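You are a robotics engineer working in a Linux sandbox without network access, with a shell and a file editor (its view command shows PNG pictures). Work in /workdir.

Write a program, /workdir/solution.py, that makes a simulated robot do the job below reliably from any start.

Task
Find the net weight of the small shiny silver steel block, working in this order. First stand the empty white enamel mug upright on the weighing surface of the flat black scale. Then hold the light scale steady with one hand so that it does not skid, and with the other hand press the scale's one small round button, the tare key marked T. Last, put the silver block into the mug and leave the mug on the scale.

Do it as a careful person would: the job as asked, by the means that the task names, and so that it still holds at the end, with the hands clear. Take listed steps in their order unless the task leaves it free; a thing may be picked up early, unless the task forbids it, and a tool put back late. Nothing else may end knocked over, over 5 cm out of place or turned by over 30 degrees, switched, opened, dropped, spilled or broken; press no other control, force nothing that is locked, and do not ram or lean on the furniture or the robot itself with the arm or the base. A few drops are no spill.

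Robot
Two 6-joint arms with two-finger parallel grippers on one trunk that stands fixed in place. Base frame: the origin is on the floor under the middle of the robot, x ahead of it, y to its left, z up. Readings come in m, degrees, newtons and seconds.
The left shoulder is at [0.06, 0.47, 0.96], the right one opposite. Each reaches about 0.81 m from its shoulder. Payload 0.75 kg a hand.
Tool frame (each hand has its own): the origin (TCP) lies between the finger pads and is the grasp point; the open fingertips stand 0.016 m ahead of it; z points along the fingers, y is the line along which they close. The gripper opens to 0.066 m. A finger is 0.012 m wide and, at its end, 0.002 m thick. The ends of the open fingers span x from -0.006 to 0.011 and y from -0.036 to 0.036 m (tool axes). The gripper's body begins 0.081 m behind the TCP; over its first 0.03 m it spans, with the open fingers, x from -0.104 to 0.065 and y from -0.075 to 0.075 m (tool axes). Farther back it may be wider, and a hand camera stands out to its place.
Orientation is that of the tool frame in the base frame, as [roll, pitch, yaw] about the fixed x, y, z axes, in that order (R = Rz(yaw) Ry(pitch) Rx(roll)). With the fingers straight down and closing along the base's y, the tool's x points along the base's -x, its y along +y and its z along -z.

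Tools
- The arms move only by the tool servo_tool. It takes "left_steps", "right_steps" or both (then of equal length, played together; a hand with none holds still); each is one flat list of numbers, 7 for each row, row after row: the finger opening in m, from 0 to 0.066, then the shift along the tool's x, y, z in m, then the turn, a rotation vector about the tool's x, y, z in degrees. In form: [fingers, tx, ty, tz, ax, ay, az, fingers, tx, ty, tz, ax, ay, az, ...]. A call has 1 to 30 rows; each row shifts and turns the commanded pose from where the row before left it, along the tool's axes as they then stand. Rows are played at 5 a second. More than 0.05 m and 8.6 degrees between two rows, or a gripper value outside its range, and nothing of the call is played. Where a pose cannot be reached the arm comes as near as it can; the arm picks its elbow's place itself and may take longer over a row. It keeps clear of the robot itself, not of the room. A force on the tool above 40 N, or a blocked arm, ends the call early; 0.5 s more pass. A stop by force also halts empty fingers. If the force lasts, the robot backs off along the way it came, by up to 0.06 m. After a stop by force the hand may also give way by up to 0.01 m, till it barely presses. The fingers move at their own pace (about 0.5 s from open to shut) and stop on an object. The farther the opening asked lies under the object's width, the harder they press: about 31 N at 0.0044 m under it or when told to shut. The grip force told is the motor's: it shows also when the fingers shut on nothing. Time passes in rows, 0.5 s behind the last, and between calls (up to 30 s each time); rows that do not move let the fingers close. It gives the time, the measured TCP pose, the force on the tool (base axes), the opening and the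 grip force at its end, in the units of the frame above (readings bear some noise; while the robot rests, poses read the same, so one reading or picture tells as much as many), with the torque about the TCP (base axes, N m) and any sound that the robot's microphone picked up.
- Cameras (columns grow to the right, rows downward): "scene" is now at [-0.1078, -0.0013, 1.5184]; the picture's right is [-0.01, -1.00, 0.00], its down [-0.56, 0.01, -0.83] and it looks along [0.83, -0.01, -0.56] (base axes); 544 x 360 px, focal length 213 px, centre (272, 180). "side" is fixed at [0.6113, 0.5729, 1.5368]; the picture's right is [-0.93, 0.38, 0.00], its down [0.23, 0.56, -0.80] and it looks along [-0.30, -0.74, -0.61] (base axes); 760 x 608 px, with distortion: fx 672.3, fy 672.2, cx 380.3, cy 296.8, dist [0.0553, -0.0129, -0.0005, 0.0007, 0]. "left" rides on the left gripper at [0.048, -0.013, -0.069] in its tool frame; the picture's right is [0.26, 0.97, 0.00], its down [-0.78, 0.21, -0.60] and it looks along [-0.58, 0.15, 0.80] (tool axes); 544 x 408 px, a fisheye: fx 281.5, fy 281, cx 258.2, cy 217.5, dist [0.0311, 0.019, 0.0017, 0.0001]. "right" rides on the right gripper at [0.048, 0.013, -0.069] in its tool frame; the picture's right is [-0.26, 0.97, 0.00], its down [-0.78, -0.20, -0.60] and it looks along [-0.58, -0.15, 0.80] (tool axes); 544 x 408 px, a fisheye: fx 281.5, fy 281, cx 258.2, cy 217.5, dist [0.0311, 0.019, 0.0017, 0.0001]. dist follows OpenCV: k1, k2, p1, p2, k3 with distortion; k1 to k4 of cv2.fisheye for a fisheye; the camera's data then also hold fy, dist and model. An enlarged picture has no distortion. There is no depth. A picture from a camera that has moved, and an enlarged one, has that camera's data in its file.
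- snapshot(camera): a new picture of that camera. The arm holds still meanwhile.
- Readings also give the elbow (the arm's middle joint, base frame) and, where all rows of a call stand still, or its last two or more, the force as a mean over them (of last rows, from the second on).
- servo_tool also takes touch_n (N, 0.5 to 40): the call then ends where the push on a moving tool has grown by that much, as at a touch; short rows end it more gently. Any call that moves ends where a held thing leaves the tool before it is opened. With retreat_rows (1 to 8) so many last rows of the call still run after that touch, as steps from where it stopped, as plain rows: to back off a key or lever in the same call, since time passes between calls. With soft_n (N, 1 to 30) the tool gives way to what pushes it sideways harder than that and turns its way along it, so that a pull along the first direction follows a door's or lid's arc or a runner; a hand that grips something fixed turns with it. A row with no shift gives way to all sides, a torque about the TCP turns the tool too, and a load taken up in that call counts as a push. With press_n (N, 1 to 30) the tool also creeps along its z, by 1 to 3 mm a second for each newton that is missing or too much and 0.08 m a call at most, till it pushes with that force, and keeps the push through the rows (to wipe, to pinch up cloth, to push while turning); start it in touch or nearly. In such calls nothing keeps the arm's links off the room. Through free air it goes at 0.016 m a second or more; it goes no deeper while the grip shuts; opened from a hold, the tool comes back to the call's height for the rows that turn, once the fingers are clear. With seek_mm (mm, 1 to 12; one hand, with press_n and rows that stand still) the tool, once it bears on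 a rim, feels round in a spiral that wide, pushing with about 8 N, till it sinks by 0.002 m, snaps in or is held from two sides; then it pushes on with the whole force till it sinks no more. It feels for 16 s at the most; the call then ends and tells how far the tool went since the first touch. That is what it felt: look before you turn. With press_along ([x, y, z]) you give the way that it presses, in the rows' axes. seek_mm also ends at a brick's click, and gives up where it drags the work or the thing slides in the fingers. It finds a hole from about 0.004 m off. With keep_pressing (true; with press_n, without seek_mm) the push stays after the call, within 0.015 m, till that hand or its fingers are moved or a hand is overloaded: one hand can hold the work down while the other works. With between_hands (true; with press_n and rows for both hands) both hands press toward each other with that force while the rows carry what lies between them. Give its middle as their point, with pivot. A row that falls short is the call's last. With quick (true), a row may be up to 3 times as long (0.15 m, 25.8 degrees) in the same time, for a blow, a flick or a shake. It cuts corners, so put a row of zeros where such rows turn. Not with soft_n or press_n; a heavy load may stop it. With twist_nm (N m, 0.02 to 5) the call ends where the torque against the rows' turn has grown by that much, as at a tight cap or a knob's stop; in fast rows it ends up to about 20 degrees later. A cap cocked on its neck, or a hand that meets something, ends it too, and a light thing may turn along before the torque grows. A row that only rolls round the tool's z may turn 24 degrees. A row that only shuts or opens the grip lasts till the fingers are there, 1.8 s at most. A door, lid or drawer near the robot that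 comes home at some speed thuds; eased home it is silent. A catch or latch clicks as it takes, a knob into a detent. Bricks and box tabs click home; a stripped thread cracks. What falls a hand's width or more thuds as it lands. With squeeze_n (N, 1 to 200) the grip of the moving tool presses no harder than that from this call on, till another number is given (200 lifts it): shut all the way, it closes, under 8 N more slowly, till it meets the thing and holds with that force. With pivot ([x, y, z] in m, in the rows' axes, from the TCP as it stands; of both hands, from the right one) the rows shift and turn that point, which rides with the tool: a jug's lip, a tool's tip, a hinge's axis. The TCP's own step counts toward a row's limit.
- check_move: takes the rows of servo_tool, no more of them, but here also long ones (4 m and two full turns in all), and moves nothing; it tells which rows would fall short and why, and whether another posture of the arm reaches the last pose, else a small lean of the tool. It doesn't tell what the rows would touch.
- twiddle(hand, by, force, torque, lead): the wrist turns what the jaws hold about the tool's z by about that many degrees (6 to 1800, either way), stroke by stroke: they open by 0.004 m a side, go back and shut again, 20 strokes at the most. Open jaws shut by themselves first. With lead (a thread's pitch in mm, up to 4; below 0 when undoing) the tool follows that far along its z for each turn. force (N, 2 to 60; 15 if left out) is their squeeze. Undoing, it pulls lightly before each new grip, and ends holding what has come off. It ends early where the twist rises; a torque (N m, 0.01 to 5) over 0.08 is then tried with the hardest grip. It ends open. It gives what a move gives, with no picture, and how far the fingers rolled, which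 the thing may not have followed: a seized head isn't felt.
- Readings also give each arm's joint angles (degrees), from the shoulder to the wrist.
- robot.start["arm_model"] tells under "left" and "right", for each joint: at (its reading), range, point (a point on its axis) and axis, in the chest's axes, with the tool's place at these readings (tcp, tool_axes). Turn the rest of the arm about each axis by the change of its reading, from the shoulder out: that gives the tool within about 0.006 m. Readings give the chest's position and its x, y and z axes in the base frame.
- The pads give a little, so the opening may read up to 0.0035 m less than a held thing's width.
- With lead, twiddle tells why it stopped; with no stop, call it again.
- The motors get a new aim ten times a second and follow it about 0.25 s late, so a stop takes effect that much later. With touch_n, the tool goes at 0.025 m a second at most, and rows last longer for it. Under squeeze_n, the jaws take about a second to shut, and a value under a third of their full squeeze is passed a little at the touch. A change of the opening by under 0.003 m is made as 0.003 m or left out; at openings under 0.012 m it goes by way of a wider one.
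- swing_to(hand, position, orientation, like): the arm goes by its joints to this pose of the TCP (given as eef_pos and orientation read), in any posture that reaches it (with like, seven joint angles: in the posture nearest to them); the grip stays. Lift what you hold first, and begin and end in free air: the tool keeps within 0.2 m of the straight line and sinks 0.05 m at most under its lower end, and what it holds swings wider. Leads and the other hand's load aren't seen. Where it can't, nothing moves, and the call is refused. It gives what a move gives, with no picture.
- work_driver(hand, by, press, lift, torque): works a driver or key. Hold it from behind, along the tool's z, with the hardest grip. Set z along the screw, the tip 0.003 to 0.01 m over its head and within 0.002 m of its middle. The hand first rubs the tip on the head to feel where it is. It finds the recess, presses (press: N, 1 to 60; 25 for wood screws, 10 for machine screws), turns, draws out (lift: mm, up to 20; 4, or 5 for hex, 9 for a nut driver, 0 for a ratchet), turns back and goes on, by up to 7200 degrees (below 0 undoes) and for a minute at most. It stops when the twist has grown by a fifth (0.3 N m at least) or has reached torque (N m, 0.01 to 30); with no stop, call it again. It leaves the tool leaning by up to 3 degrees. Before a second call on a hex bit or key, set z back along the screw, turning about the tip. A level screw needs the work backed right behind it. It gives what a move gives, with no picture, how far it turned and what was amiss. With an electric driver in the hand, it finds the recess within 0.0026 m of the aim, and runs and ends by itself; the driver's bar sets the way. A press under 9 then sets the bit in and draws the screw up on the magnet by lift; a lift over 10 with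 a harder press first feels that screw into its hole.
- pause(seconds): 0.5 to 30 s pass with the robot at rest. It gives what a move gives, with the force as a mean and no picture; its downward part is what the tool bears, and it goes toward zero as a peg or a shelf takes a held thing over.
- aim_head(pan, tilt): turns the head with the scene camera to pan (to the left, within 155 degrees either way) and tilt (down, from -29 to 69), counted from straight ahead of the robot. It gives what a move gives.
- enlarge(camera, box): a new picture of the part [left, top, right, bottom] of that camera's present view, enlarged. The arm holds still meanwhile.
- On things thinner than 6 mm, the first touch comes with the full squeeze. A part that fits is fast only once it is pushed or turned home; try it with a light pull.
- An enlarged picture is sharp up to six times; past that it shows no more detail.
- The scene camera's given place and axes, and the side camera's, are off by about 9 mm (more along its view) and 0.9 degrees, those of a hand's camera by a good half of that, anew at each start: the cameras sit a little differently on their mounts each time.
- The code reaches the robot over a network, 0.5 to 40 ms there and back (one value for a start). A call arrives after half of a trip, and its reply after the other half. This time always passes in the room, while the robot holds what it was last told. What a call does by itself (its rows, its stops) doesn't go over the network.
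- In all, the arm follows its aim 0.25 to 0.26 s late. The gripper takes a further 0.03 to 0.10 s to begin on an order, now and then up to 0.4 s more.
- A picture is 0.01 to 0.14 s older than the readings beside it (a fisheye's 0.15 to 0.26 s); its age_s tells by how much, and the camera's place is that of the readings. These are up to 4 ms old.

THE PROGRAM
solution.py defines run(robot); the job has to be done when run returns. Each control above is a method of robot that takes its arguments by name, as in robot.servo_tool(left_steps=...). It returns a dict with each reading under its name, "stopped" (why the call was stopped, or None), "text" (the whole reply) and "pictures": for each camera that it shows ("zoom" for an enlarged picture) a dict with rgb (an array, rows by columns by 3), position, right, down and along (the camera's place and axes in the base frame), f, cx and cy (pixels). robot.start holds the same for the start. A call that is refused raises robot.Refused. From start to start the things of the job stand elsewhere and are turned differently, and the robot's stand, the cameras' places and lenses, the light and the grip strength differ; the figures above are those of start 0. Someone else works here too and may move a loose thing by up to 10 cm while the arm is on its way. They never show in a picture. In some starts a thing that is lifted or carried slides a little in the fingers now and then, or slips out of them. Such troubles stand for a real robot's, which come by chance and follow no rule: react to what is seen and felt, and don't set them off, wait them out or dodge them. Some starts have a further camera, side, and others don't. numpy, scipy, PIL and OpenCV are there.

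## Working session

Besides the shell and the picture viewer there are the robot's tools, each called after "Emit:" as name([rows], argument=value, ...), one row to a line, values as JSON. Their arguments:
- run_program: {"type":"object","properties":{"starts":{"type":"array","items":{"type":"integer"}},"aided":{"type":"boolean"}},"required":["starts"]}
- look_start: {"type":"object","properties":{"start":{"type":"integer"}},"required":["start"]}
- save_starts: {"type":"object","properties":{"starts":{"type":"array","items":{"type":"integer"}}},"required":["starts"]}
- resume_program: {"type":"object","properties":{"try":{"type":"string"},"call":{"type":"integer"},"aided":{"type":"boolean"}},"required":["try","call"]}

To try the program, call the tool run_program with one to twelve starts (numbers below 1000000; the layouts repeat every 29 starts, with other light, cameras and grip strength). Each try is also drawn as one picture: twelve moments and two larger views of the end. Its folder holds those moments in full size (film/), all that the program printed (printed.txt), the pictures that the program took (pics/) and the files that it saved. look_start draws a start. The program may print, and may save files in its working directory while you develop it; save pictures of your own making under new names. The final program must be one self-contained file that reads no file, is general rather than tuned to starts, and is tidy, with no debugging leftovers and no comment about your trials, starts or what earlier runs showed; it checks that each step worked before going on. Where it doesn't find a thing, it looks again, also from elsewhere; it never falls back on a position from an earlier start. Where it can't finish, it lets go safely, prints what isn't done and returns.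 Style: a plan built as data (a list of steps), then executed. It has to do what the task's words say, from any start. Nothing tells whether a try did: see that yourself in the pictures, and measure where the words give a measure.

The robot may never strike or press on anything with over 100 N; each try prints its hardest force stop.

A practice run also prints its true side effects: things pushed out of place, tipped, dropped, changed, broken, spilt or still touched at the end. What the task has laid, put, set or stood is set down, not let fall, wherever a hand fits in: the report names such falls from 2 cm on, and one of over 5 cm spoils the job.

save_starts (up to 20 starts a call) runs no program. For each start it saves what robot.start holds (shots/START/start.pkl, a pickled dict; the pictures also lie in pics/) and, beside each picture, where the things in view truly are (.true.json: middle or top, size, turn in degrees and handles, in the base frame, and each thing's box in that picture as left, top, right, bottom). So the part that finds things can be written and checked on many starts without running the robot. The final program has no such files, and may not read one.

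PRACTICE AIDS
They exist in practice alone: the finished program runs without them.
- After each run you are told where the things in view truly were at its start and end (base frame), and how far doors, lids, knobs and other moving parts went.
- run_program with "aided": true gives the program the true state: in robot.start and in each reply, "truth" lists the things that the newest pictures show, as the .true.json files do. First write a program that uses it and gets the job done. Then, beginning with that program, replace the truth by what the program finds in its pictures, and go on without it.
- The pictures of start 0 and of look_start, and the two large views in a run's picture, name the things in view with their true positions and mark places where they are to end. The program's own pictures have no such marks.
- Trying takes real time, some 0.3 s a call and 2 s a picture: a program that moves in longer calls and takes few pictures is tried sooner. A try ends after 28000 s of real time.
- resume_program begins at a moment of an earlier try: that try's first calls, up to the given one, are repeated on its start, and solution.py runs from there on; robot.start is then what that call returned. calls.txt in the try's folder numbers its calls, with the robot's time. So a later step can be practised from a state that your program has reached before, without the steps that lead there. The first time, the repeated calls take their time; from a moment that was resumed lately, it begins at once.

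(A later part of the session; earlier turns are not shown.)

```bash
cd /workdir && ls && wc -l src/*.py && cat mk && cat ed.py && cat src/p1_vision.py
```

```text
cal.py
counter
data.py
dev.py
disp.pkl
ds.py
e1.py
e10.py
e2.py
e3.py
e4.py
e5.py
e6.py
e7.py
e8.py
e9.py
ed.py
el.py
exp2.py
explib.py
fstat.py
hm.py
kin.py
lag.py
lagstat.py
layouts.png
lib.py
mk
mont.py
nv
o1.py
o2.py
o3.py
o4.py
o5.py
old
pics
pv.py
rb.py
rd.py
rf.py
rh.py
runs
shots
sm
solution.py
src
start0
t1.py
t10.py
t11.py
t12.py
t13.py
t2.py
t3.py
t4.py
t5.py
t6.py
t7.py
t8.py
t9.py
tr.py
truth.py
v0.py
v1.py
v2.py
v3.py
v4.py
v5.py
v6.py
v7.py
vcore.py
zm.py
  404 src/p1_vision.py
  276 src/p2_arm.py
  334 src/p3_bench.py
  422 src/p4_job.py
 1436 total
#!/bin/bash
cd /workdir; cat src/p[0-9]_*.py > lib.py
if [ "$1" = final ]; then cp lib.py solution.py; else cat lib.py dev.py $2 > solution.py; fi
python3 -c "import solution" && wc -l lib.py
def edit(p,*pairs):
    s=open(p).read()
    for a,b in pairs:
        if isinstance(a,tuple):
            i=s.index(a[0]); j=s.index(a[1],i) if a[1] else len(s); s=s[:i]+b+s[j:]
        else:
            assert s.count(a)==1,(a,s.count(a)); s=s.replace(a,b)
    open(p,'w').write(s)
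P1,P2,P3,P4=['/workdir/src/'+n for n in('p1_vision.py','p2_arm.py','p3_bench.py','p4_job.py')]
"""Weighs a steel block in a mug: mug onto the scale, hold the scale and tare it, block into the mug.

The head camera finds the things roughly; the hand that is about to touch one measures it again with
its own camera. Hand poses are chosen by search against a model of the arms and of the bench.
Lengths are in metres and angles in radians, in the base frame unless said otherwise.
"""
from collections import Counter, namedtuple
from copy import copy
from itertools import dropwhile, product

import cv2
import numpy as np
from scipy.ndimage import distance_transform_edt, gaussian_filter1d, map_coordinates
from scipy.spatial import cKDTree
from scipy.spatial.transform import Rotation

UP = np.array([0.0, 0.0, 1.0])
DEG = np.pi / 180
CORNERS = np.array([[1, 1, 0], [-1, 1, 0], [-1, -1, 0], [1, -1, 0]])
BENCH_Z = 0.90
WORK_MIDDLE = np.array([0.48, 0.05, BENCH_Z])
WORK_SPAN = (0.26, 0.42)

# A thing's own frame lies in the middle of its top; the mug's x points along its handle.
SCALE_SIZE = np.array([0.17, 0.22, 0.018])
SCALE_PAN = np.array([0.0, 0.018, 0.0])
SCALE_KEY = np.array([0.055, -0.086, 0.003])
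SCALE_MARGIN = np.array([-0.056, -0.084, 0.0])
SCALE_DISPLAY = np.array([0.0, -0.086, 0.0003])
MUG_OUTER, MUG_INNER, MUG_HEIGHT, MUG_DEPTH = 0.043, 0.039, 0.08, 0.0765
BLOCK_SIZES = ((0.04, 0.03, 0.015), (0.04, 0.015, 0.03), (0.03, 0.015, 0.04))


class Setback(Exception):
    """A step did not go as intended and has to be tried anew."""


# ---------------------------------------------------------------------------------------- geometry

def turn(vector):
    return Rotation.from_rotvec(vector).as_matrix()


def turn_of(matrix):
    return Rotation.from_matrix(matrix).as_rotvec()


def unit(v):
    return v / (np.linalg.norm(v, axis=-1, keepdims=True) + 1e-12)


def ray(angle):
    return np.stack([np.cos(angle), np.sin(angle), np.zeros_like(angle)], axis=-1)


def bearing(v):
    return np.arctan2(v[..., 1], v[..., 0])


def angle_between(a, b):
    return np.arccos(np.clip((a * b).sum(axis=-1), -1, 1))


def apart(a, b):
    """The distance between points as seen from above."""
    return np.linalg.norm((a - b)[..., :2], axis=-1)


class Pose:
    """A place and three axes, or a stack of them."""

    def __init__(self, p=(0, 0, 0), R=np.eye(3)):
        self.p, self.R = np.array(p, float), np.array(R, float)

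    def __call__(self, points):
        moved = np.asarray(points) @ np.swapaxes(self.R, -1, -2)
        return moved + (self.p[:, None] if self.p.ndim == 2 and moved.ndim == 3 else self.p)

    def __mul__(self, other):
        return Pose(self(other.p), self.R @ other.R)

    def __getitem__(self, index):
        return Pose(self.p[index], self.R[index])

    def inverse(self):
        return Pose(-self.R.T @ self.p, self.R.T)

    def shifted(self, by):
        return Pose(self.p + by, self.R)

    def nudged(self, x):
        return Pose(self.p + x[:3], turn(x[3:]) @ self.R)

    @property
    def yaw(self):
        return bearing(self.R[..., 0])


def level(p, yaw):
    return Pose(p, turn(UP * yaw))


def anchored(R, anchor, target):
    """The pose with axes R whose own point anchor lies at target."""
    return Pose(target - (R @ np.asarray(anchor)[..., None])[..., 0], R)


def combinations(*axes):
    """Every combination of the axes' values, as one flat array for each axis."""
    return [grid.ravel() for grid in np.meshgrid(*axes, indexing="ij")]


def lattice(*axes):
    return np.stack(np.meshgrid(*axes, indexing="ij"), axis=-1)


def box_points(low, high, counts=(2, 2, 2)):
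    return lattice(*map(np.linspace, np.broadcast_to(low, 3), high, counts)).reshape(-1, 3)


def box_distance(local, middle, half):
    q = np.abs(local - middle) - half
    return np.linalg.norm(np.maximum(q, 0), axis=-1) + np.minimum(q.max(axis=-1), 0)


# ------------------------------------------------------------------------------------------ vision

# An outline of a model: a step (sign 1: higher outside, -1: higher inside) or a ridge (sign 0) of at
# least the given contrast in one of a view's maps.
Edge = namedtuple("Edge", "channel sign contrast points outward along")
Kind = namedtuple("Kind", "name size edges yaws step")
Fit = namedtuple("Fit", "pose share count covariance")


def rounded_box(length, width, radius, step, middle=(0, 0, 0)):
    """Points on a level rounded rectangle, with their outward and running directions."""
    points, outward = [], []
    corners = CORNERS * [length / 2 - radius, width / 2 - radius, 0]
    for i, corner in enumerate(corners):
        side = corners[(i + 1) % 4] - corner
        on_arc, on_side = int(radius * np.pi / 2 / step), int(np.linalg.norm(side) / step)
        places = [(i + (k + 0.5) / on_arc, 0) for k in range(on_arc)]
        places += [(i + 1, (k + 1) / (on_side + 1)) for k in range(on_side)]
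        for quarters, part in places:
            outward.append(ray(quarters * np.pi / 2))
            points.append(corner + part * side + radius * outward[-1])
    return np.array(points) + middle, np.array(outward), np.cross(UP, outward)


def block_kind(size, channel, sign):
    outline = Edge(channel, sign, 0.03, *rounded_box(size[0] - 0.0006, size[1] - 0.0006, 0, 0.003))
    return Kind("block", np.array(size), [outline], np.arange(0, 180, 10) * DEG, 0.0015)


SCALE = Kind("scale", SCALE_SIZE,
             [Edge("warm", 1, 0.03, *rounded_box(0.168, 0.218, 0.02, 0.004, (0, 0, -0.0015))),
              Edge("light", -1, 0.03, *rounded_box(0.0602, 0.0242, 0, 0.003, SCALE_DISPLAY))],
             np.arange(0, 180, 4) * DEG, 0.004)
MUG = Kind("mug", np.array([2 * MUG_OUTER, 2 * MUG_OUTER, MUG_HEIGHT]),
           [Edge("blue", 0, 0.02, *rounded_box(0.086, 0.086, MUG_OUTER, 0.003))], np.zeros(1), 0.002)
BLOCKS_ON_BENCH = [block_kind(size, "dull", 1) for size in BLOCK_SIZES]
BLOCKS_ON_SCALE = [block_kind(size, "light", -1) for size in BLOCK_SIZES]


def camera_of(picture):
    return Pose(picture["position"], np.column_stack([picture[axis] for axis in ("right", "down", "along")]))


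class View:
    """A picture as maps that bring out the things: tops that mirror the ceiling are less warm than wood."""

    def __init__(self, picture, camera):
        self.lens, self.camera = picture, camera
        rgb = cv2.GaussianBlur(picture["rgb"].astype(np.float32), (0, 0), 0.8) + 8
        red, green, blue = np.moveaxis(rgb, -1, 0)
        warm, light = np.log(red / blue), rgb.mean(axis=2) / 255
        self.maps = {"warm": warm, "light": light, "dull": warm - 0.2 * light, "red": np.log(red / green),
                     "blue": np.log(2 * blue / (red + green)), "clear": np.ones_like(red)}

    def copy(self):
        twin = copy(self)
        twin.maps = {**self.maps, "clear": self.maps["clear"].copy()}
        return twin

    def project(self, points):
        x, y, z = np.moveaxis((np.asarray(points) - self.camera.p) @ self.camera.R, -1, 0)
        lens = self.lens
        if lens.get("model") == "fisheye":
            r = np.hypot(x, y) + 1e-12
            angle = np.arctan2(r, z)
            gain = angle * np.polyval([*lens["dist"][3::-1], 1.0], angle ** 2) / r
        else:
            gain = 1 / np.maximum(z, 1e-3)
        return np.stack([lens["cx"] + lens["f"] * x * gain, lens["cy"] + lens.get("fy", lens["f"]) * y * gain], axis=-1)

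    def sample(self, channel, pixels):
        """A map's values at a two-dimensional array of pixels; NaN where the view is hidden."""
        u, v = np.moveaxis(np.clip(pixels - 0.5, -1e4, 1e4).astype(np.float32), -1, 0)
        values, clear = (cv2.remap(self.maps[name], u, v, cv2.INTER_LINEAR) for name in (channel, "clear"))
        return np.where(clear > 0.99, values, np.nan)

    def at(self, channel, points):
        return self.sample(channel, self.project(points))

    def hide(self, points):
        """Leaves out the part of the picture that the hull of these points covers."""
        hull = cv2.convexHull(np.clip(self.project(points), -1e4, 1e4).astype(np.int32))
        cv2.fillConvexPoly(self.maps["clear"], hull, 0)
        cv2.polylines(self.maps["clear"], [hull], True, 0, 5)


def agreement(edge, inner, on, outer):
    """How well samples across an edge agree with it, from 0 to 1; hidden ones count a little."""
    contrast = edge.sign * (outer - inner) if edge.sign else on - np.maximum(inner, outer)
    return np.nan_to_num(np.clip(contrast / (4 * edge.contrast), 0, 1), nan=0.25)


def likely_poses(view, kind, middle, span, yaws):
    """The level poses around middle at which the kind's outline matches the picture best."""
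    edge, step = kind.edges[0], kind.step
    pad = int(np.linalg.norm(edge.points, axis=1).max() / step) + 4
    rows, columns = (int(s / step) for s in span)
    ground = middle + step * lattice(np.arange(-rows - pad, rows + pad + 1),
                                     np.arange(-columns - pad, columns + pad + 1), [0])[:, :, 0]
    plan = view.at(edge.channel, ground + UP * edge.points[0, 2])

    def window(offset):
        i, j = np.round(offset[:2] / step).astype(int) + pad
        return plan[i:i + 2 * rows + 1, j:j + 2 * columns + 1]

    every = slice(None, None, len(edge.points) // 50 + 1)
    scores = np.array([
        sum(agreement(edge, *(window(point + k * step * out) for k in (-2, 0, 2)))
            for point, out in zip(edge.points[every] @ R.T, edge.outward[every] @ R.T))
        for R in (turn(UP * yaw) for yaw in yaws)])
    for _ in range(3):
        k, i, j = np.unravel_index(scores.argmax(), scores.shape)
        yield level(ground[i + pad, j + pad], yaws[k])
        scores[:, max(i - 6, 0):i + 7, max(j - 6, 0):j + 7] = 0


def trace(view, edge, pose, reach):
    """Seeks the edge up to reach pixels to either side of where the pose puts it."""
    pixels = view.project(pose(edge.points))
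    run = unit(view.project(pose(edge.points + 1e-4 * edge.along)) - pixels)
    normal = run[:, ::-1] * [1, -1]
    out = view.project(pose(edge.points + 1e-4 * edge.outward)) - pixels
    normal *= np.sign((out * normal).sum(axis=1))[:, None]
    steps = np.arange(-reach - 3, reach + 3.1, 0.5)
    across = pixels[:, None] + steps[:, None] * normal[:, None]
    profile = np.mean([view.sample(edge.channel, across + k * run[:, None]) for k in (-1.5, 0, 1.5)], axis=0)
    if edge.sign:
        response = 2 * edge.sign * gaussian_filter1d(profile, 1.5, axis=1, order=1, truncate=3)
    else:
        response = gaussian_filter1d(profile, 3, axis=1, truncate=2) - gaussian_filter1d(profile, 8, axis=1, truncate=1.5)
    visible = np.isfinite(response[:, len(steps) // 2])
    response = np.nan_to_num(response)
    rated = response * (np.abs(steps) <= reach) / (1 + (steps / reach) ** 2)
    best = np.clip(rated.argmax(axis=1), 1, len(steps) - 2)
    a, b, c = (response[np.arange(len(pixels)), best + k] for k in (-1, 0, 1))
    offset = steps[best] + 0.25 * np.clip((c - a) / np.maximum(2 * b - a - c, 1e-9), -1, 1)
    return pixels + offset[:, None] * normal, normal, visible & (b > edge.contrast), visible


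def fit(view, edges, pose, spread, reaches=(12, 8, 5, 3, 3)):
    """Moves a model onto its edges in the picture; spread tells how unsure its six freedoms are."""
    x, spread = np.zeros(6), np.array(spread, float)
    points = np.vstack([edge.points for edge in edges])
    for reach in reaches:
        target, normal, found, visible = map(np.concatenate, zip(*(trace(view, e, pose.nudged(x), reach) for e in edges)))

        def miss(x):
            return ((view.project(pose.nudged(x)(points)) - target) * normal).sum(axis=1)

        for _ in range(4):
            r = miss(x)
            J = np.column_stack([(miss(x + 1e-5 * d) - r) / 1e-5 for d in np.eye(6)])
            weight = found / (1 + (r / (0.3 * reach)) ** 2) ** 2
            H = J.T @ (J * weight[:, None]) + np.diag(spread ** -2)
            x -= np.linalg.solve(H, J.T @ (weight * r) + x / spread ** 2)
    count = (found & (np.abs(miss(x)) < 1.5)).sum()
    return Fit(pose.nudged(x), count / max(visible.sum(), 1), count, np.linalg.inv(H))


def best_fit(view, kind, poses, spread):
    """The best fit from these poses, with or without the kind's inner edge, if enough shows to fix its place."""
    fits = []
    for pose, last in product(poses, range(len(kind.edges))):
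        pixels = np.ptp(view.project(pose(np.eye(3) * (2 * kind.step + 0.1 * spread[3]))), axis=0).max()
        found = fit(view, kind.edges[:last + 1], pose, spread, np.geomspace(np.clip(pixels, 4, 24), 3, 5).round())
        doubt = np.sqrt(np.trace(found.covariance[:2, :2]))
        if found.share > 0.6 and found.count >= 20 and doubt < 0.003 + 0.015 * kind.size.max():
            fits.append(found)
    return max(fits, key=lambda f: f.share * f.count, default=None)


def locate(view, kind, middle, span, rise=0.002, tilt=0.002):
    """Seeks a thing, turned any way, whose top lies around middle; rise and tilt are the doubts about that top."""
    return best_fit(view, kind, likely_poses(view, kind, middle, span, kind.yaws), [0.02, 0.02, rise, tilt, tilt, 0.1])


def relocate(view, kind, known, rise, tilt):
    """Seeks a thing near its known pose."""
    yaws = known.yaw + kind.yaws[:3] - kind.yaws[:3].mean()
    poses = [known, *likely_poses(view, kind, known.p, (0.035, 0.035), yaws)]
    return best_fit(view, kind, poses, [0.02, 0.02, rise, tilt, tilt, 0.02 + tilt])


def display_evidence(view, scale):
    """How much the picture speaks for the bright display lying where this pose of the scale puts it."""
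    edge = SCALE.edges[1]
    face = np.nan_to_num(view.at("light", scale(edge.points - 0.003 * edge.outward)[None]), nan=0.3)
    found = fit(view, [edge], scale, [0.002, 0.002, 1e-4, 1e-3, 1e-3, 0.01], (6, 3))
    return (found.count / len(edge.points)) ** 2 + 0.2 * np.percentile(face, 30)


FONT = """
.+###+. .+##+.. .+###+. .+###+. ...+#+. +####+. .+###+. +#####+ .+###+. .+###+. ....... .+#++#+
+##+##+ +###+.. +#++##+ +#++##+ ..+###. +#+++.. +##++#+ .+++##+ +#+.+#+ +#++##+ ....... +#+.+#+
+#+.+#+ ++##+.. ++..+#+ ++..+#+ ..####. +#+.... +#+..+. ....#+. +#+.+#+ +#..+#+ ....... +#..+#+
+#+.+#+ ..+#+.. ...+##. ..++#+. .+#+##. +####+. +#+##+. ...+#+. .+###+. +#+.+#+ ....... +#..+#+
+#+.+#+ ..+#+.. ..+##+. ..+##+. +#++##. +#++##+ +##+##+ ..+#+.. .####+. +#####+ .+++++. +#+.+#+
+#+.+#+ ..+#+.. .+##+.. ...+##+ ##++##+ ....+#+ +#+..#+ ..+#+.. +#..+#+ .++++#+ .+###+. .##+##+
+#+.+#+ ..+#+.. +##.... ++..+#+ +#####+ ++..+#+ +#+.+#+ ..##... +#..+#+ .+..+#+ ....... ..+++#+
.#####. ++###++ +##++++ +##+##+ ...+##. +##+##. +##+##+ .+#+... +##+##+ +##+##. ....... .++.+#.
.++#+.. +#####+ +#####+ .+###+. ....++. .+##+.. .+###+. .+#+... .+###+. .+##+.. ....... .+###+.
"""
GLYPHS = dict(zip("0123456789-g", np.array([[".+#".index(dot) for dot in word] for word in FONT.split()]).reshape(9, 12, 7).swapaxes(0, 1)))


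def standardised(cells):
    flat = cells.reshape(len(cells), -1)
    return unit(flat - flat.mean(axis=1, keepdims=True))


def read_display(view, scale):
    """The grams on the display, by the centred line of glyphs that fits it best; None if none fits well."""
    frame = fit(view, SCALE.edges[1:], scale, [0.003, 0.003, 0.001, 0.005, 0.005, 0.02], (8, 5, 3))
    rows, columns = lattice(np.linspace(0.34, -0.34, 18), np.linspace(-0.465, 0.465, 14)).T.swapaxes(1, 2)
    shifts = box_points([-0.001, -0.001, 0], [0.001, 0.001, 0], (5, 5, 1))[:, None, None]
    lines = []
    for form in ("0 g", "00 g", "000 g", "0000 g", "-0 g", "-00 g", "-000 g"):
        widths = np.array([{"0": 0.556, "-": 0.333, " ": 0.278, "g": 0.611}[sign] for sign in form])
        size, text, matches = min(0.0216, 0.0518 / widths.sum()), "", []
        for sign, width, middle in zip(form, widths, np.cumsum(widths) - widths / 2 - widths.sum() / 2):
            if sign != " ":
                cell = size * np.dstack([middle + width * columns, rows + (-0.085 if sign == "g" else 0.097), 0 * rows])
                ink = -view.at("light", frame.pose(SCALE_DISPLAY + cell + shifts).reshape(len(shifts), -1, 3))
                names = "0123456789" if sign == "0" else sign
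                match = standardised(ink.reshape(-1, 9, 2, 7, 2).mean(axis=(2, 4))) @ standardised(np.array([GLYPHS[n] for n in names])).T
                match = np.nan_to_num(match).max(axis=0)
                text += names[match.argmax()]
                matches.append(match.max())
        lines.append((min(matches), text))
    match, text = max(lines)
    return int(text[:-1]) if match > 0.65 else None


def mark_bench(view):
    """Adds two maps to a view from above: the bare wood, and the bulky things on it that are not hidden."""
    maps = view.maps
    ground = WORK_MIDDLE + lattice(np.arange(-0.12, 0.15, 0.01), np.arange(-0.35, 0.35, 0.01), [0])[:, :, 0]
    warm, red, light = (np.nanmedian(view.at(name, ground)) for name in ("warm", "red", "light"))
    wood = (maps["warm"] > 0.55 * warm) & (np.abs(maps["red"] - red / warm * maps["warm"]) < 0.12)
    wood &= maps["light"] > 0.4 * light
    outline = max(cv2.findContours(wood.astype(np.uint8), cv2.RETR_EXTERNAL, cv2.CHAIN_APPROX_SIMPLE)[0], key=cv2.contourArea)
    top = cv2.erode(cv2.fillConvexPoly(np.zeros(wood.shape, np.uint8), cv2.convexHull(outline), 1), np.ones((7, 7)))
    foreign = cv2.morphologyEx(top * (~wood & (maps["clear"] > 0)), cv2.MORPH_OPEN, np.ones((5, 5)))
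    _, labels, stats, _ = cv2.connectedComponentsWithStats(foreign)
    block_area = cv2.contourArea(cv2.convexHull(view.project(WORK_MIDDLE + box_points(0, [0.06, 0.06, 0.02])).astype(np.float32)))
    maps["wood"] = wood.astype(np.float32)
    maps["bulky"] = (foreign * (stats[labels, cv2.CC_STAT_AREA] > block_area)).astype(np.float32)


def handle_bearing(view, rim):
    """The direction in which the handle, less warm than what lies behind it, leaves the mug."""
    bearings = np.arange(0, 360, 4) * DEG
    arch = np.array([[0.052, 0, -0.012], [0.058, 0, -0.012], [0.064, 0, -0.015], [0.069, 0, -0.021], [0.072, 0, -0.028]])
    middle, left, right = (view.at("warm", [level(rim, b)(arch + [0, y, 0]) for b in bearings]) for y in (0, 0.014, -0.014))
    contrast = np.nan_to_num(np.clip((left + right) / 2 - middle, -0.05, 0.2)).mean(axis=1)
    return bearings[gaussian_filter1d(contrast, 1, mode="wrap").argmax()]


def finger_edge(opening):
    """The silhouette of both fingers' ends for the hand's own camera, in the tool frame."""
    lines = []
    for s in (1, -1):
        front, back = [0.0085, s * (opening / 2 + 0.0014), 0.016], [-0.0014, s * opening / 2, 0.016]
        for start, along, outward, lengths in (
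                (front, [0.198, s * 0.445, -1], [0, s, 0.4], np.linspace(0.002, 0.04, 20)),
                (back, [-0.379, s * 0.108, -1], [-1, -s, 0.3], np.linspace(0.002, 0.04, 20)),
                (back, [1, 0, 0], [0, 0, 1], np.linspace(0.002, 0.008, 5))):
            lines += [(start + d * np.array(along), outward, along) for d in lengths]
    return Edge("light", 1, 0.04, *np.swapaxes(lines, 0, 1))


def fit_mount(picture, mount, opening):
    """The camera's true place in the tool frame, from where it sees the fingers."""
    view, edge = View(picture, mount), finger_edge(opening)
    shifts = lattice(*[np.arange(-0.018, 0.0181, 0.0015)] * 3).reshape(-1, 1, 3)
    inner, outer = (view.at("light", (edge.points + k * edge.outward)[::2] + shifts) for k in (-0.001, 0.001))
    best = shifts[agreement(edge, inner, None, outer).sum(axis=1).argmax(), 0]
    found = fit(view, [edge], Pose(best), [0.003] * 3 + [0.006] * 3, (8, 6, 4, 3))
    return found._replace(pose=found.pose.inverse() * mount)
```

```bash
cd /workdir && cat src/p2_arm.py
```

```text
# -------------------------------------------------------------------------------------------- arms

SHOULDERS = {"left": np.array([0.06, 0.47, 0.96]), "right": np.array([0.06, -0.47, 0.96])}
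UPPER_ARM, FOREARM, HAND = 0.3059, 0.30, 0.20
EASY_REACH, FULL_REACH = 0.572, 0.600  # from the shoulder to the wrist
WIDE, FULL_SQUEEZE = 0.066, 200
TIP = np.array([0.0035, 0.0, 0.016])
TRAVEL_Z = 1.06
RIGHT_HAND = np.vstack([
    box_points((-0.019, -0.075, -0.102), (0.019, 0.075, -0.075), (2, 9, 2)),     # the fingers' rail
    box_points((0.044, 0.005, -0.094), (0.064, 0.025, -0.075)),                  # the camera
    box_points((-0.112, -0.025, -0.14), (-0.035, 0.025, -0.092), (4, 3, 2)),     # the bracket opposite it
    box_points((-0.035, -0.035, -0.23), (0.035, 0.035, -0.11), (3, 3, 4))])      # the wrist
HAND_BODIES = {"left": RIGHT_HAND * [1, -1, 1], "right": RIGHT_HAND}

# Angles run from the base's swing over shoulder, elbow, forearm twist and wrist bend to the tool's roll.
Posture = namedtuple("Posture", "angles wrist elbow axes stretch")


def ramp(value, easy, limit):
    """A cost that is nil up to easy, one at the limit and endless past it."""
    part = (value - easy) / (limit - easy)
    return np.where(part > 1, np.inf, np.maximum(part, 0) ** 2)


def attitude(heading, pitch=0.0, bank=0.0):
    """Tool axes with the fingers down and the camera behind them, then leaned ahead and aside."""
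    angles = np.stack(np.broadcast_arrays(heading, -pitch, bank), axis=-1)
    return Rotation.from_euler("ZYX", angles).as_matrix() * [-1, 1, -1]


def finger_points(opening, count=10):
    """Points on the edges of the two fingers, in the tool frame."""
    d = 0.07 * np.linspace(0, 1, count) ** 1.3
    front, back, thickness = 0.0085 + 0.198 * d, -0.0014 - 0.379 * d, 0.0014 + np.minimum(0.445 * d, 0.03)
    edges = [(front, 0), (back, 0.108 * d), (front, thickness), (back, thickness)]
    return np.array([np.vstack([np.column_stack(np.broadcast_arrays(x, s * (opening / 2 + y), TIP[2] - d))
                                for x, y in edges]) for s in (1, -1)])


def backed_off(pose, distance):
    """The pose that far back on the way in, which runs between the vertical and the fingers."""
    return pose.shifted(distance * unit(UP - pose.R[..., 2]))


class Arm:
    """One arm. Its readings come from the motors, so poses are corrected by the joint offsets learnt from pictures."""

    def __init__(self, robot, side):
        self.robot, self.side, self.shoulder = robot, side, SHOULDERS[side]
        self.clicks = 0
        self.take(robot.start)
        self.aim, self.opening, self.squeeze = self.reading, self.width, FULL_SQUEEZE
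        self.offsets, self.doubt = np.zeros(5), np.diag(np.array([0.7, 2.5, 2, 2, 3]) * DEG) ** 2
        picture = robot.start["pictures"][side]
        self.mount = Fit(self.reading.inverse() * camera_of(picture), 0, 0, None)
        self.calibrate(picture)
        self.home = Pose(self.shoulder + [0.19, 0, 0.2], attitude(0.0))

    def take(self, reply):
        angles = Rotation.from_euler("xyz", reply[self.side + "_orientation"], degrees=True)
        self.reading, self.width = Pose(reply[self.side + "_eef_pos"], angles.as_matrix()), reply[self.side + "_width"]
        self.clicks += "click" in reply["text"].partition("heard")[2]

    # The model; it takes one pose or a stack of them.

    def posture(self, pose):
        wrist = pose.p - HAND * pose.R[..., 2]
        span = wrist - self.shoulder
        stretch = np.linalg.norm(span, axis=-1)
        fold = np.arccos(np.clip((stretch ** 2 - UPPER_ARM ** 2 - FOREARM ** 2) / (2 * UPPER_ARM * FOREARM), -1, 1))
        lean = angle_between(unit(span), UP) - np.arctan2(FOREARM * np.sin(fold), UPPER_ARM + FOREARM * np.cos(fold))
        forearm = Rotation.from_euler("ZY", np.stack([bearing(span), lean + fold], axis=-1)).as_matrix()
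        hand = np.swapaxes(forearm, -1, -2) @ pose.R
        angles = [bearing(span), lean, fold, bearing(hand[..., 2]), angle_between(hand[..., 2], UP),
                  np.arctan2(hand[..., 2, 1], -hand[..., 2, 0])]
        hinge = unit(np.cross(forearm[..., 2], pose.R[..., 2]))
        axes = np.stack(np.broadcast_arrays(UP, forearm[..., 1], forearm[..., 2], hinge, pose.R[..., 2]), axis=-1)
        return Posture(np.stack(angles, axis=-1), wrist, wrist - FOREARM * forearm[..., 2], axes, stretch)

    def pose_at(self, angles):
        swing, lean, fold, *hand = angles
        upper, forearm = (Rotation.from_euler("ZY", [swing, pitch]).as_matrix() for pitch in (lean, lean + fold))
        R = forearm @ Rotation.from_euler("ZYZ", hand).as_matrix()
        return Pose(self.shoulder + UPPER_ARM * upper[:, 2] + FOREARM * forearm[:, 2] + HAND * R[:, 2], R)

    @property
    def pose(self):
        return Pose(self.reading.p, turn(self.posture(self.reading).axes @ self.offsets) @ self.reading.R)

    @property
    def camera(self):
        return self.pose * self.mount.pose

    def command_for(self, pose):
        return Pose(pose.p, turn(-self.posture(pose).axes @ self.offsets) @ pose.R)

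    def neutral(self, place):
        return attitude(bearing(place - self.shoulder))

    def deflection(self, pose):
        """The turn from the attitude in which the wrist is not twisted; paths are straight in it."""
        return turn_of(np.swapaxes(self.neutral(pose.p), -1, -2) @ pose.R)

    def within_reach(self, pose, reach=FULL_REACH):
        span = pose.p - HAND * pose.R[..., 2] - self.shoulder
        flat = span * [1, 1, 0]
        excess = np.linalg.norm(flat, axis=-1) - np.sqrt(np.maximum(reach ** 2 - span[..., 2] ** 2, 0.01))
        return pose.shifted(-unit(flat) * np.maximum(excess, 0)[..., None])

    def strain(self, pose):
        """How near the pose is to the ends of the joints' ranges."""
        command = self.command_for(pose)
        joints = self.posture(command)
        twist, bend, roll = np.abs(np.moveaxis(joints.angles[..., 3:], -1, 0)) / DEG
        roll = np.maximum(roll, np.linalg.norm(self.deflection(command), axis=-1) / DEG)
        return (2 * ramp(joints.stretch, 0.53, FULL_REACH) + 6 * ramp(joints.stretch, EASY_REACH, FULL_REACH - 0.002)
                + ramp(joints.stretch, 0.32, 0.2) + ramp(bend, 105, 122) + ramp(bend, 30, 10) + ramp(twist, 40, 100) + ramp(roll, 90, 165))

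    def effort(self, pose, hover):
        """The strain in the pose and on the way in to it."""
        return 0.7 * self.strain(pose) + 0.5 * self.strain(backed_off(pose, hover))

    def shape(self, pose, opening):
        """Points on the fingers, and on the rest of the hand and the forearm."""
        joints = self.posture(pose)
        line = np.moveaxis(np.linspace(joints.wrist, joints.elbow, 7), 0, -2)
        forearm = [line + 0.035 * side[..., None, :] for side in (UP, -UP, joints.axes[..., 1], -joints.axes[..., 1])]
        return pose(finger_points(opening).reshape(-1, 3)), np.concatenate([pose(HAND_BODIES[self.side]), *forearm], axis=-2)

    # Looking.

    def calibrate(self, picture):
        if self.width > WIDE - 0.002 and self.mount.share < 0.9:
            self.mount = max(self.mount, fit_mount(picture, self.mount.pose, self.width), key=lambda f: f.count)

    def view(self):
        self.take(self.robot.pause(seconds=0.5))
        picture = self.robot.snapshot(camera=self.side)["pictures"][self.side]
        self.calibrate(picture)
        view = View(picture, self.camera)
        for finger in finger_points(self.width):
            view.hide(self.pose(finger))
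        return view

    def lean_doubt(self):
        axes = self.posture(self.reading).axes
        return np.sqrt(np.diag(axes @ self.doubt @ axes.T)[:2].max()) + 0.3 * DEG

    def learn_lean(self, seen, yaw):
        """Updates the joint offsets from the fit of a level thing of known yaw; slanted sights count less."""
        axes = self.posture(self.reading).axes
        slant = np.sin(angle_between(unit(self.camera.p - seen.pose.p), UP))
        noise = 2 * seen.covariance[3:, 3:] + np.diag(np.array([0.3, 0.3, 1.5]) * DEG + 1.5 * DEG * slant ** 2) ** 2
        gain = self.doubt @ axes.T @ np.linalg.inv(axes @ self.doubt @ axes.T + noise)
        self.offsets += gain @ turn_of(turn(UP * yaw) @ seen.pose.R.T)
        self.doubt -= gain @ axes @ self.doubt

    # Moving.

    def between(self, start, goal, pace):
        """Commands from start to goal, at most pace and 7 degrees apart."""
        def at(parts):
            places = start.p + parts[:, None] * (goal.p - start.p)
            turns = self.deflection(start) + parts[:, None] * (self.deflection(goal) - self.deflection(start))
            reach = np.interp(parts, [0, 1], [self.posture(end).stretch for end in (start, goal)])
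            return self.within_reach(Pose(places, self.neutral(places) @ turn(turns)), np.maximum(reach, EASY_REACH))

        parts = np.linspace(0, 1, 101)
        fine = at(parts)
        moves = np.linalg.norm(np.diff(fine.p, axis=0), axis=1) / pace
        turns = np.linalg.norm(turn_of(fine.R[1:] @ np.swapaxes(fine.R[:-1], 1, 2)), axis=1) / (7 * DEG)
        effort = np.cumsum([0, *np.maximum(moves, turns) + 1e-9])
        return list(at(np.interp(np.linspace(0, effort[-1], int(effort[-1]) + 2)[1:], effort, parts)))

    def play(self, commands, **options):
        """Plays the commands. In an outstretched arm, friction alone can read as an overload: there it goes on twice."""
        resumed = 0
        while commands:
            rows = []
            for command in commands[:30]:
                step, self.aim = self.aim.inverse() * command, command
                rows += [np.clip(self.opening, 0, WIDE), *step.p, *turn_of(step.R) / DEG]
            reply = self.robot.servo_tool(**{self.side + "_steps": [float(v) for v in rows]}, **options)
            self.take(reply)
            if not reply["stopped"]:
                commands = commands[30:]
                continue
            self.aim, resumed = self.reading, resumed + 1
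            if resumed > 2 or "force" not in reply["stopped"] or self.posture(self.reading).stretch < EASY_REACH:
                raise Setback(f"the {self.side} arm was stopped: {reply['stopped']}")
            nearest = np.argmin([np.linalg.norm(command.p - self.aim.p) for command in commands[:30]])
            commands = self.between(self.aim, commands[nearest], 0.006) + commands[nearest + 1:]

    def go(self, *stations, pace=0.04):
        """Moves the command through the stations, with a short halt at each so as not to cut corners."""
        commands = []
        for station in stations:
            commands += commands[-1:] * 2 + self.between((commands or [self.aim])[-1], station, pace)
        self.play(commands)

    def raised(self, pose):
        lowest = min(points[:, 2].min() for points in self.shape(pose, WIDE))
        return self.within_reach(pose.shifted(UP * max(TRAVEL_Z - lowest, 0)), EASY_REACH)

    def travel(self, goal, opening=None, pace=0.04):
        """Goes up, across above everything and down to the goal."""
        self.opening = self.opening if opening is None else opening
        self.go(self.raised(self.aim), self.raised(self.command_for(goal)), pace=pace)
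        self.nudge(goal, pace)

    def nudge(self, goal, pace=0.012):
        """Moves to a near goal, allowing for how each soft joint trails its command in the way that it has to turn."""
        wanted, now, aimed = (self.posture(pose).angles for pose in (self.within_reach(self.command_for(goal)), self.reading, self.aim))
        lag, lever = aimed - now, apart(self.reading.p, self.shoulder)
        forward = np.maximum(lag, np.array([0.1, -0.5, 0, 0.1, 0.1, 0.1]) * DEG)
        backward = np.minimum(lag, np.array([-0.1, -3.3 * lever, -0.7, -0.1, -0.2, -0.1]) * DEG)
        lag = np.select([wanted - now > 0.1 * DEG, wanted - now < -0.1 * DEG], [forward, backward], lag)
        taut = self.between(self.aim, self.pose_at(now + lag), 0.04)
        self.play(taut + self.between(taut[-1], self.pose_at(wanted + lag), pace))

    def settle(self):
        """Centres the command in the play of the joints' friction, so that the arm does not creep."""
        lag = np.array([0, -0.2 - 2 * apart(self.reading.p, self.shoulder), -0.4, 0, 0, 0]) * DEG
        self.go(self.pose_at(self.posture(self.reading).angles + lag))

    @property
    def bearing_on(self):
        """How far the hand is above its command; it hangs below it unless something bears it."""
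        return self.reading.p[2] - self.aim.p[2]

    def height_over(self, goal):
        return (self.pose(TIP) - goal(TIP))[2]

    def approach(self, goal, stages=(0.025, 0.01, 0.003, 0)):
        """Creeps down to the goal until it is there or touches something; returns the height that it lacks."""
        climb = (backed_off(goal, 1).p - goal.p)[2]
        for stage in stages:
            for _ in range(2 if stage else 5):
                station = backed_off(goal, np.clip(self.height_over(goal) / climb, -0.003, stage))
                if np.linalg.norm(station(TIP) - self.pose(TIP)) < 0.0015 + 0.25 * stage or self.bearing_on > 0.003:
                    break
                self.nudge(station)
        return self.height_over(goal)

    def press(self, goal, depth, until_click=False):
        """Goes down on the goal in small steps until the command lies that deep under the hand; tells of a click."""
        clicks = self.clicks
        for _ in range(16):
            if self.bearing_on > depth or (until_click and self.clicks > clicks):
                return self.clicks > clicks
            if self.height_over(goal) < -0.011:
                break
            aside = (goal(TIP) - self.pose(TIP)) * [1, 1, 0] * (self.bearing_on < 0)
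            self.nudge(self.pose.shifted(unit(aside) * max(np.linalg.norm(aside) - 0.002, 0) - 0.003 * UP), pace=0.002)
        raise Setback(f"the {self.side} hand found nothing to press on")

    def grip(self, opening, squeeze=FULL_SQUEEZE):
        options = {} if squeeze == self.squeeze else {"squeeze_n": squeeze}
        self.opening, self.squeeze = opening, squeeze
        self.play([self.aim] * (3 if squeeze == FULL_SQUEEZE else 7), **options)

    def park(self):
        """Withdraws to beside the shoulder, where the head's view of the bench is free."""
        if self.aim is self.home:
            return
        if self.aim.p[2] < TRAVEL_Z + 0.05:
            self.nudge(backed_off(self.pose, 0.05))
            self.opening = WIDE
            self.go(self.raised(self.aim), self.home)
        angles = Rotation.from_matrix(self.home.R).as_euler("xyz", degrees=True)
        self.take(self.robot.swing_to(hand=self.side, position=self.home.p.tolist(), orientation=angles.tolist(),
                                      like=[0, 0, 0, 70, 0, 110, 0]))
        self.aim = self.home
```

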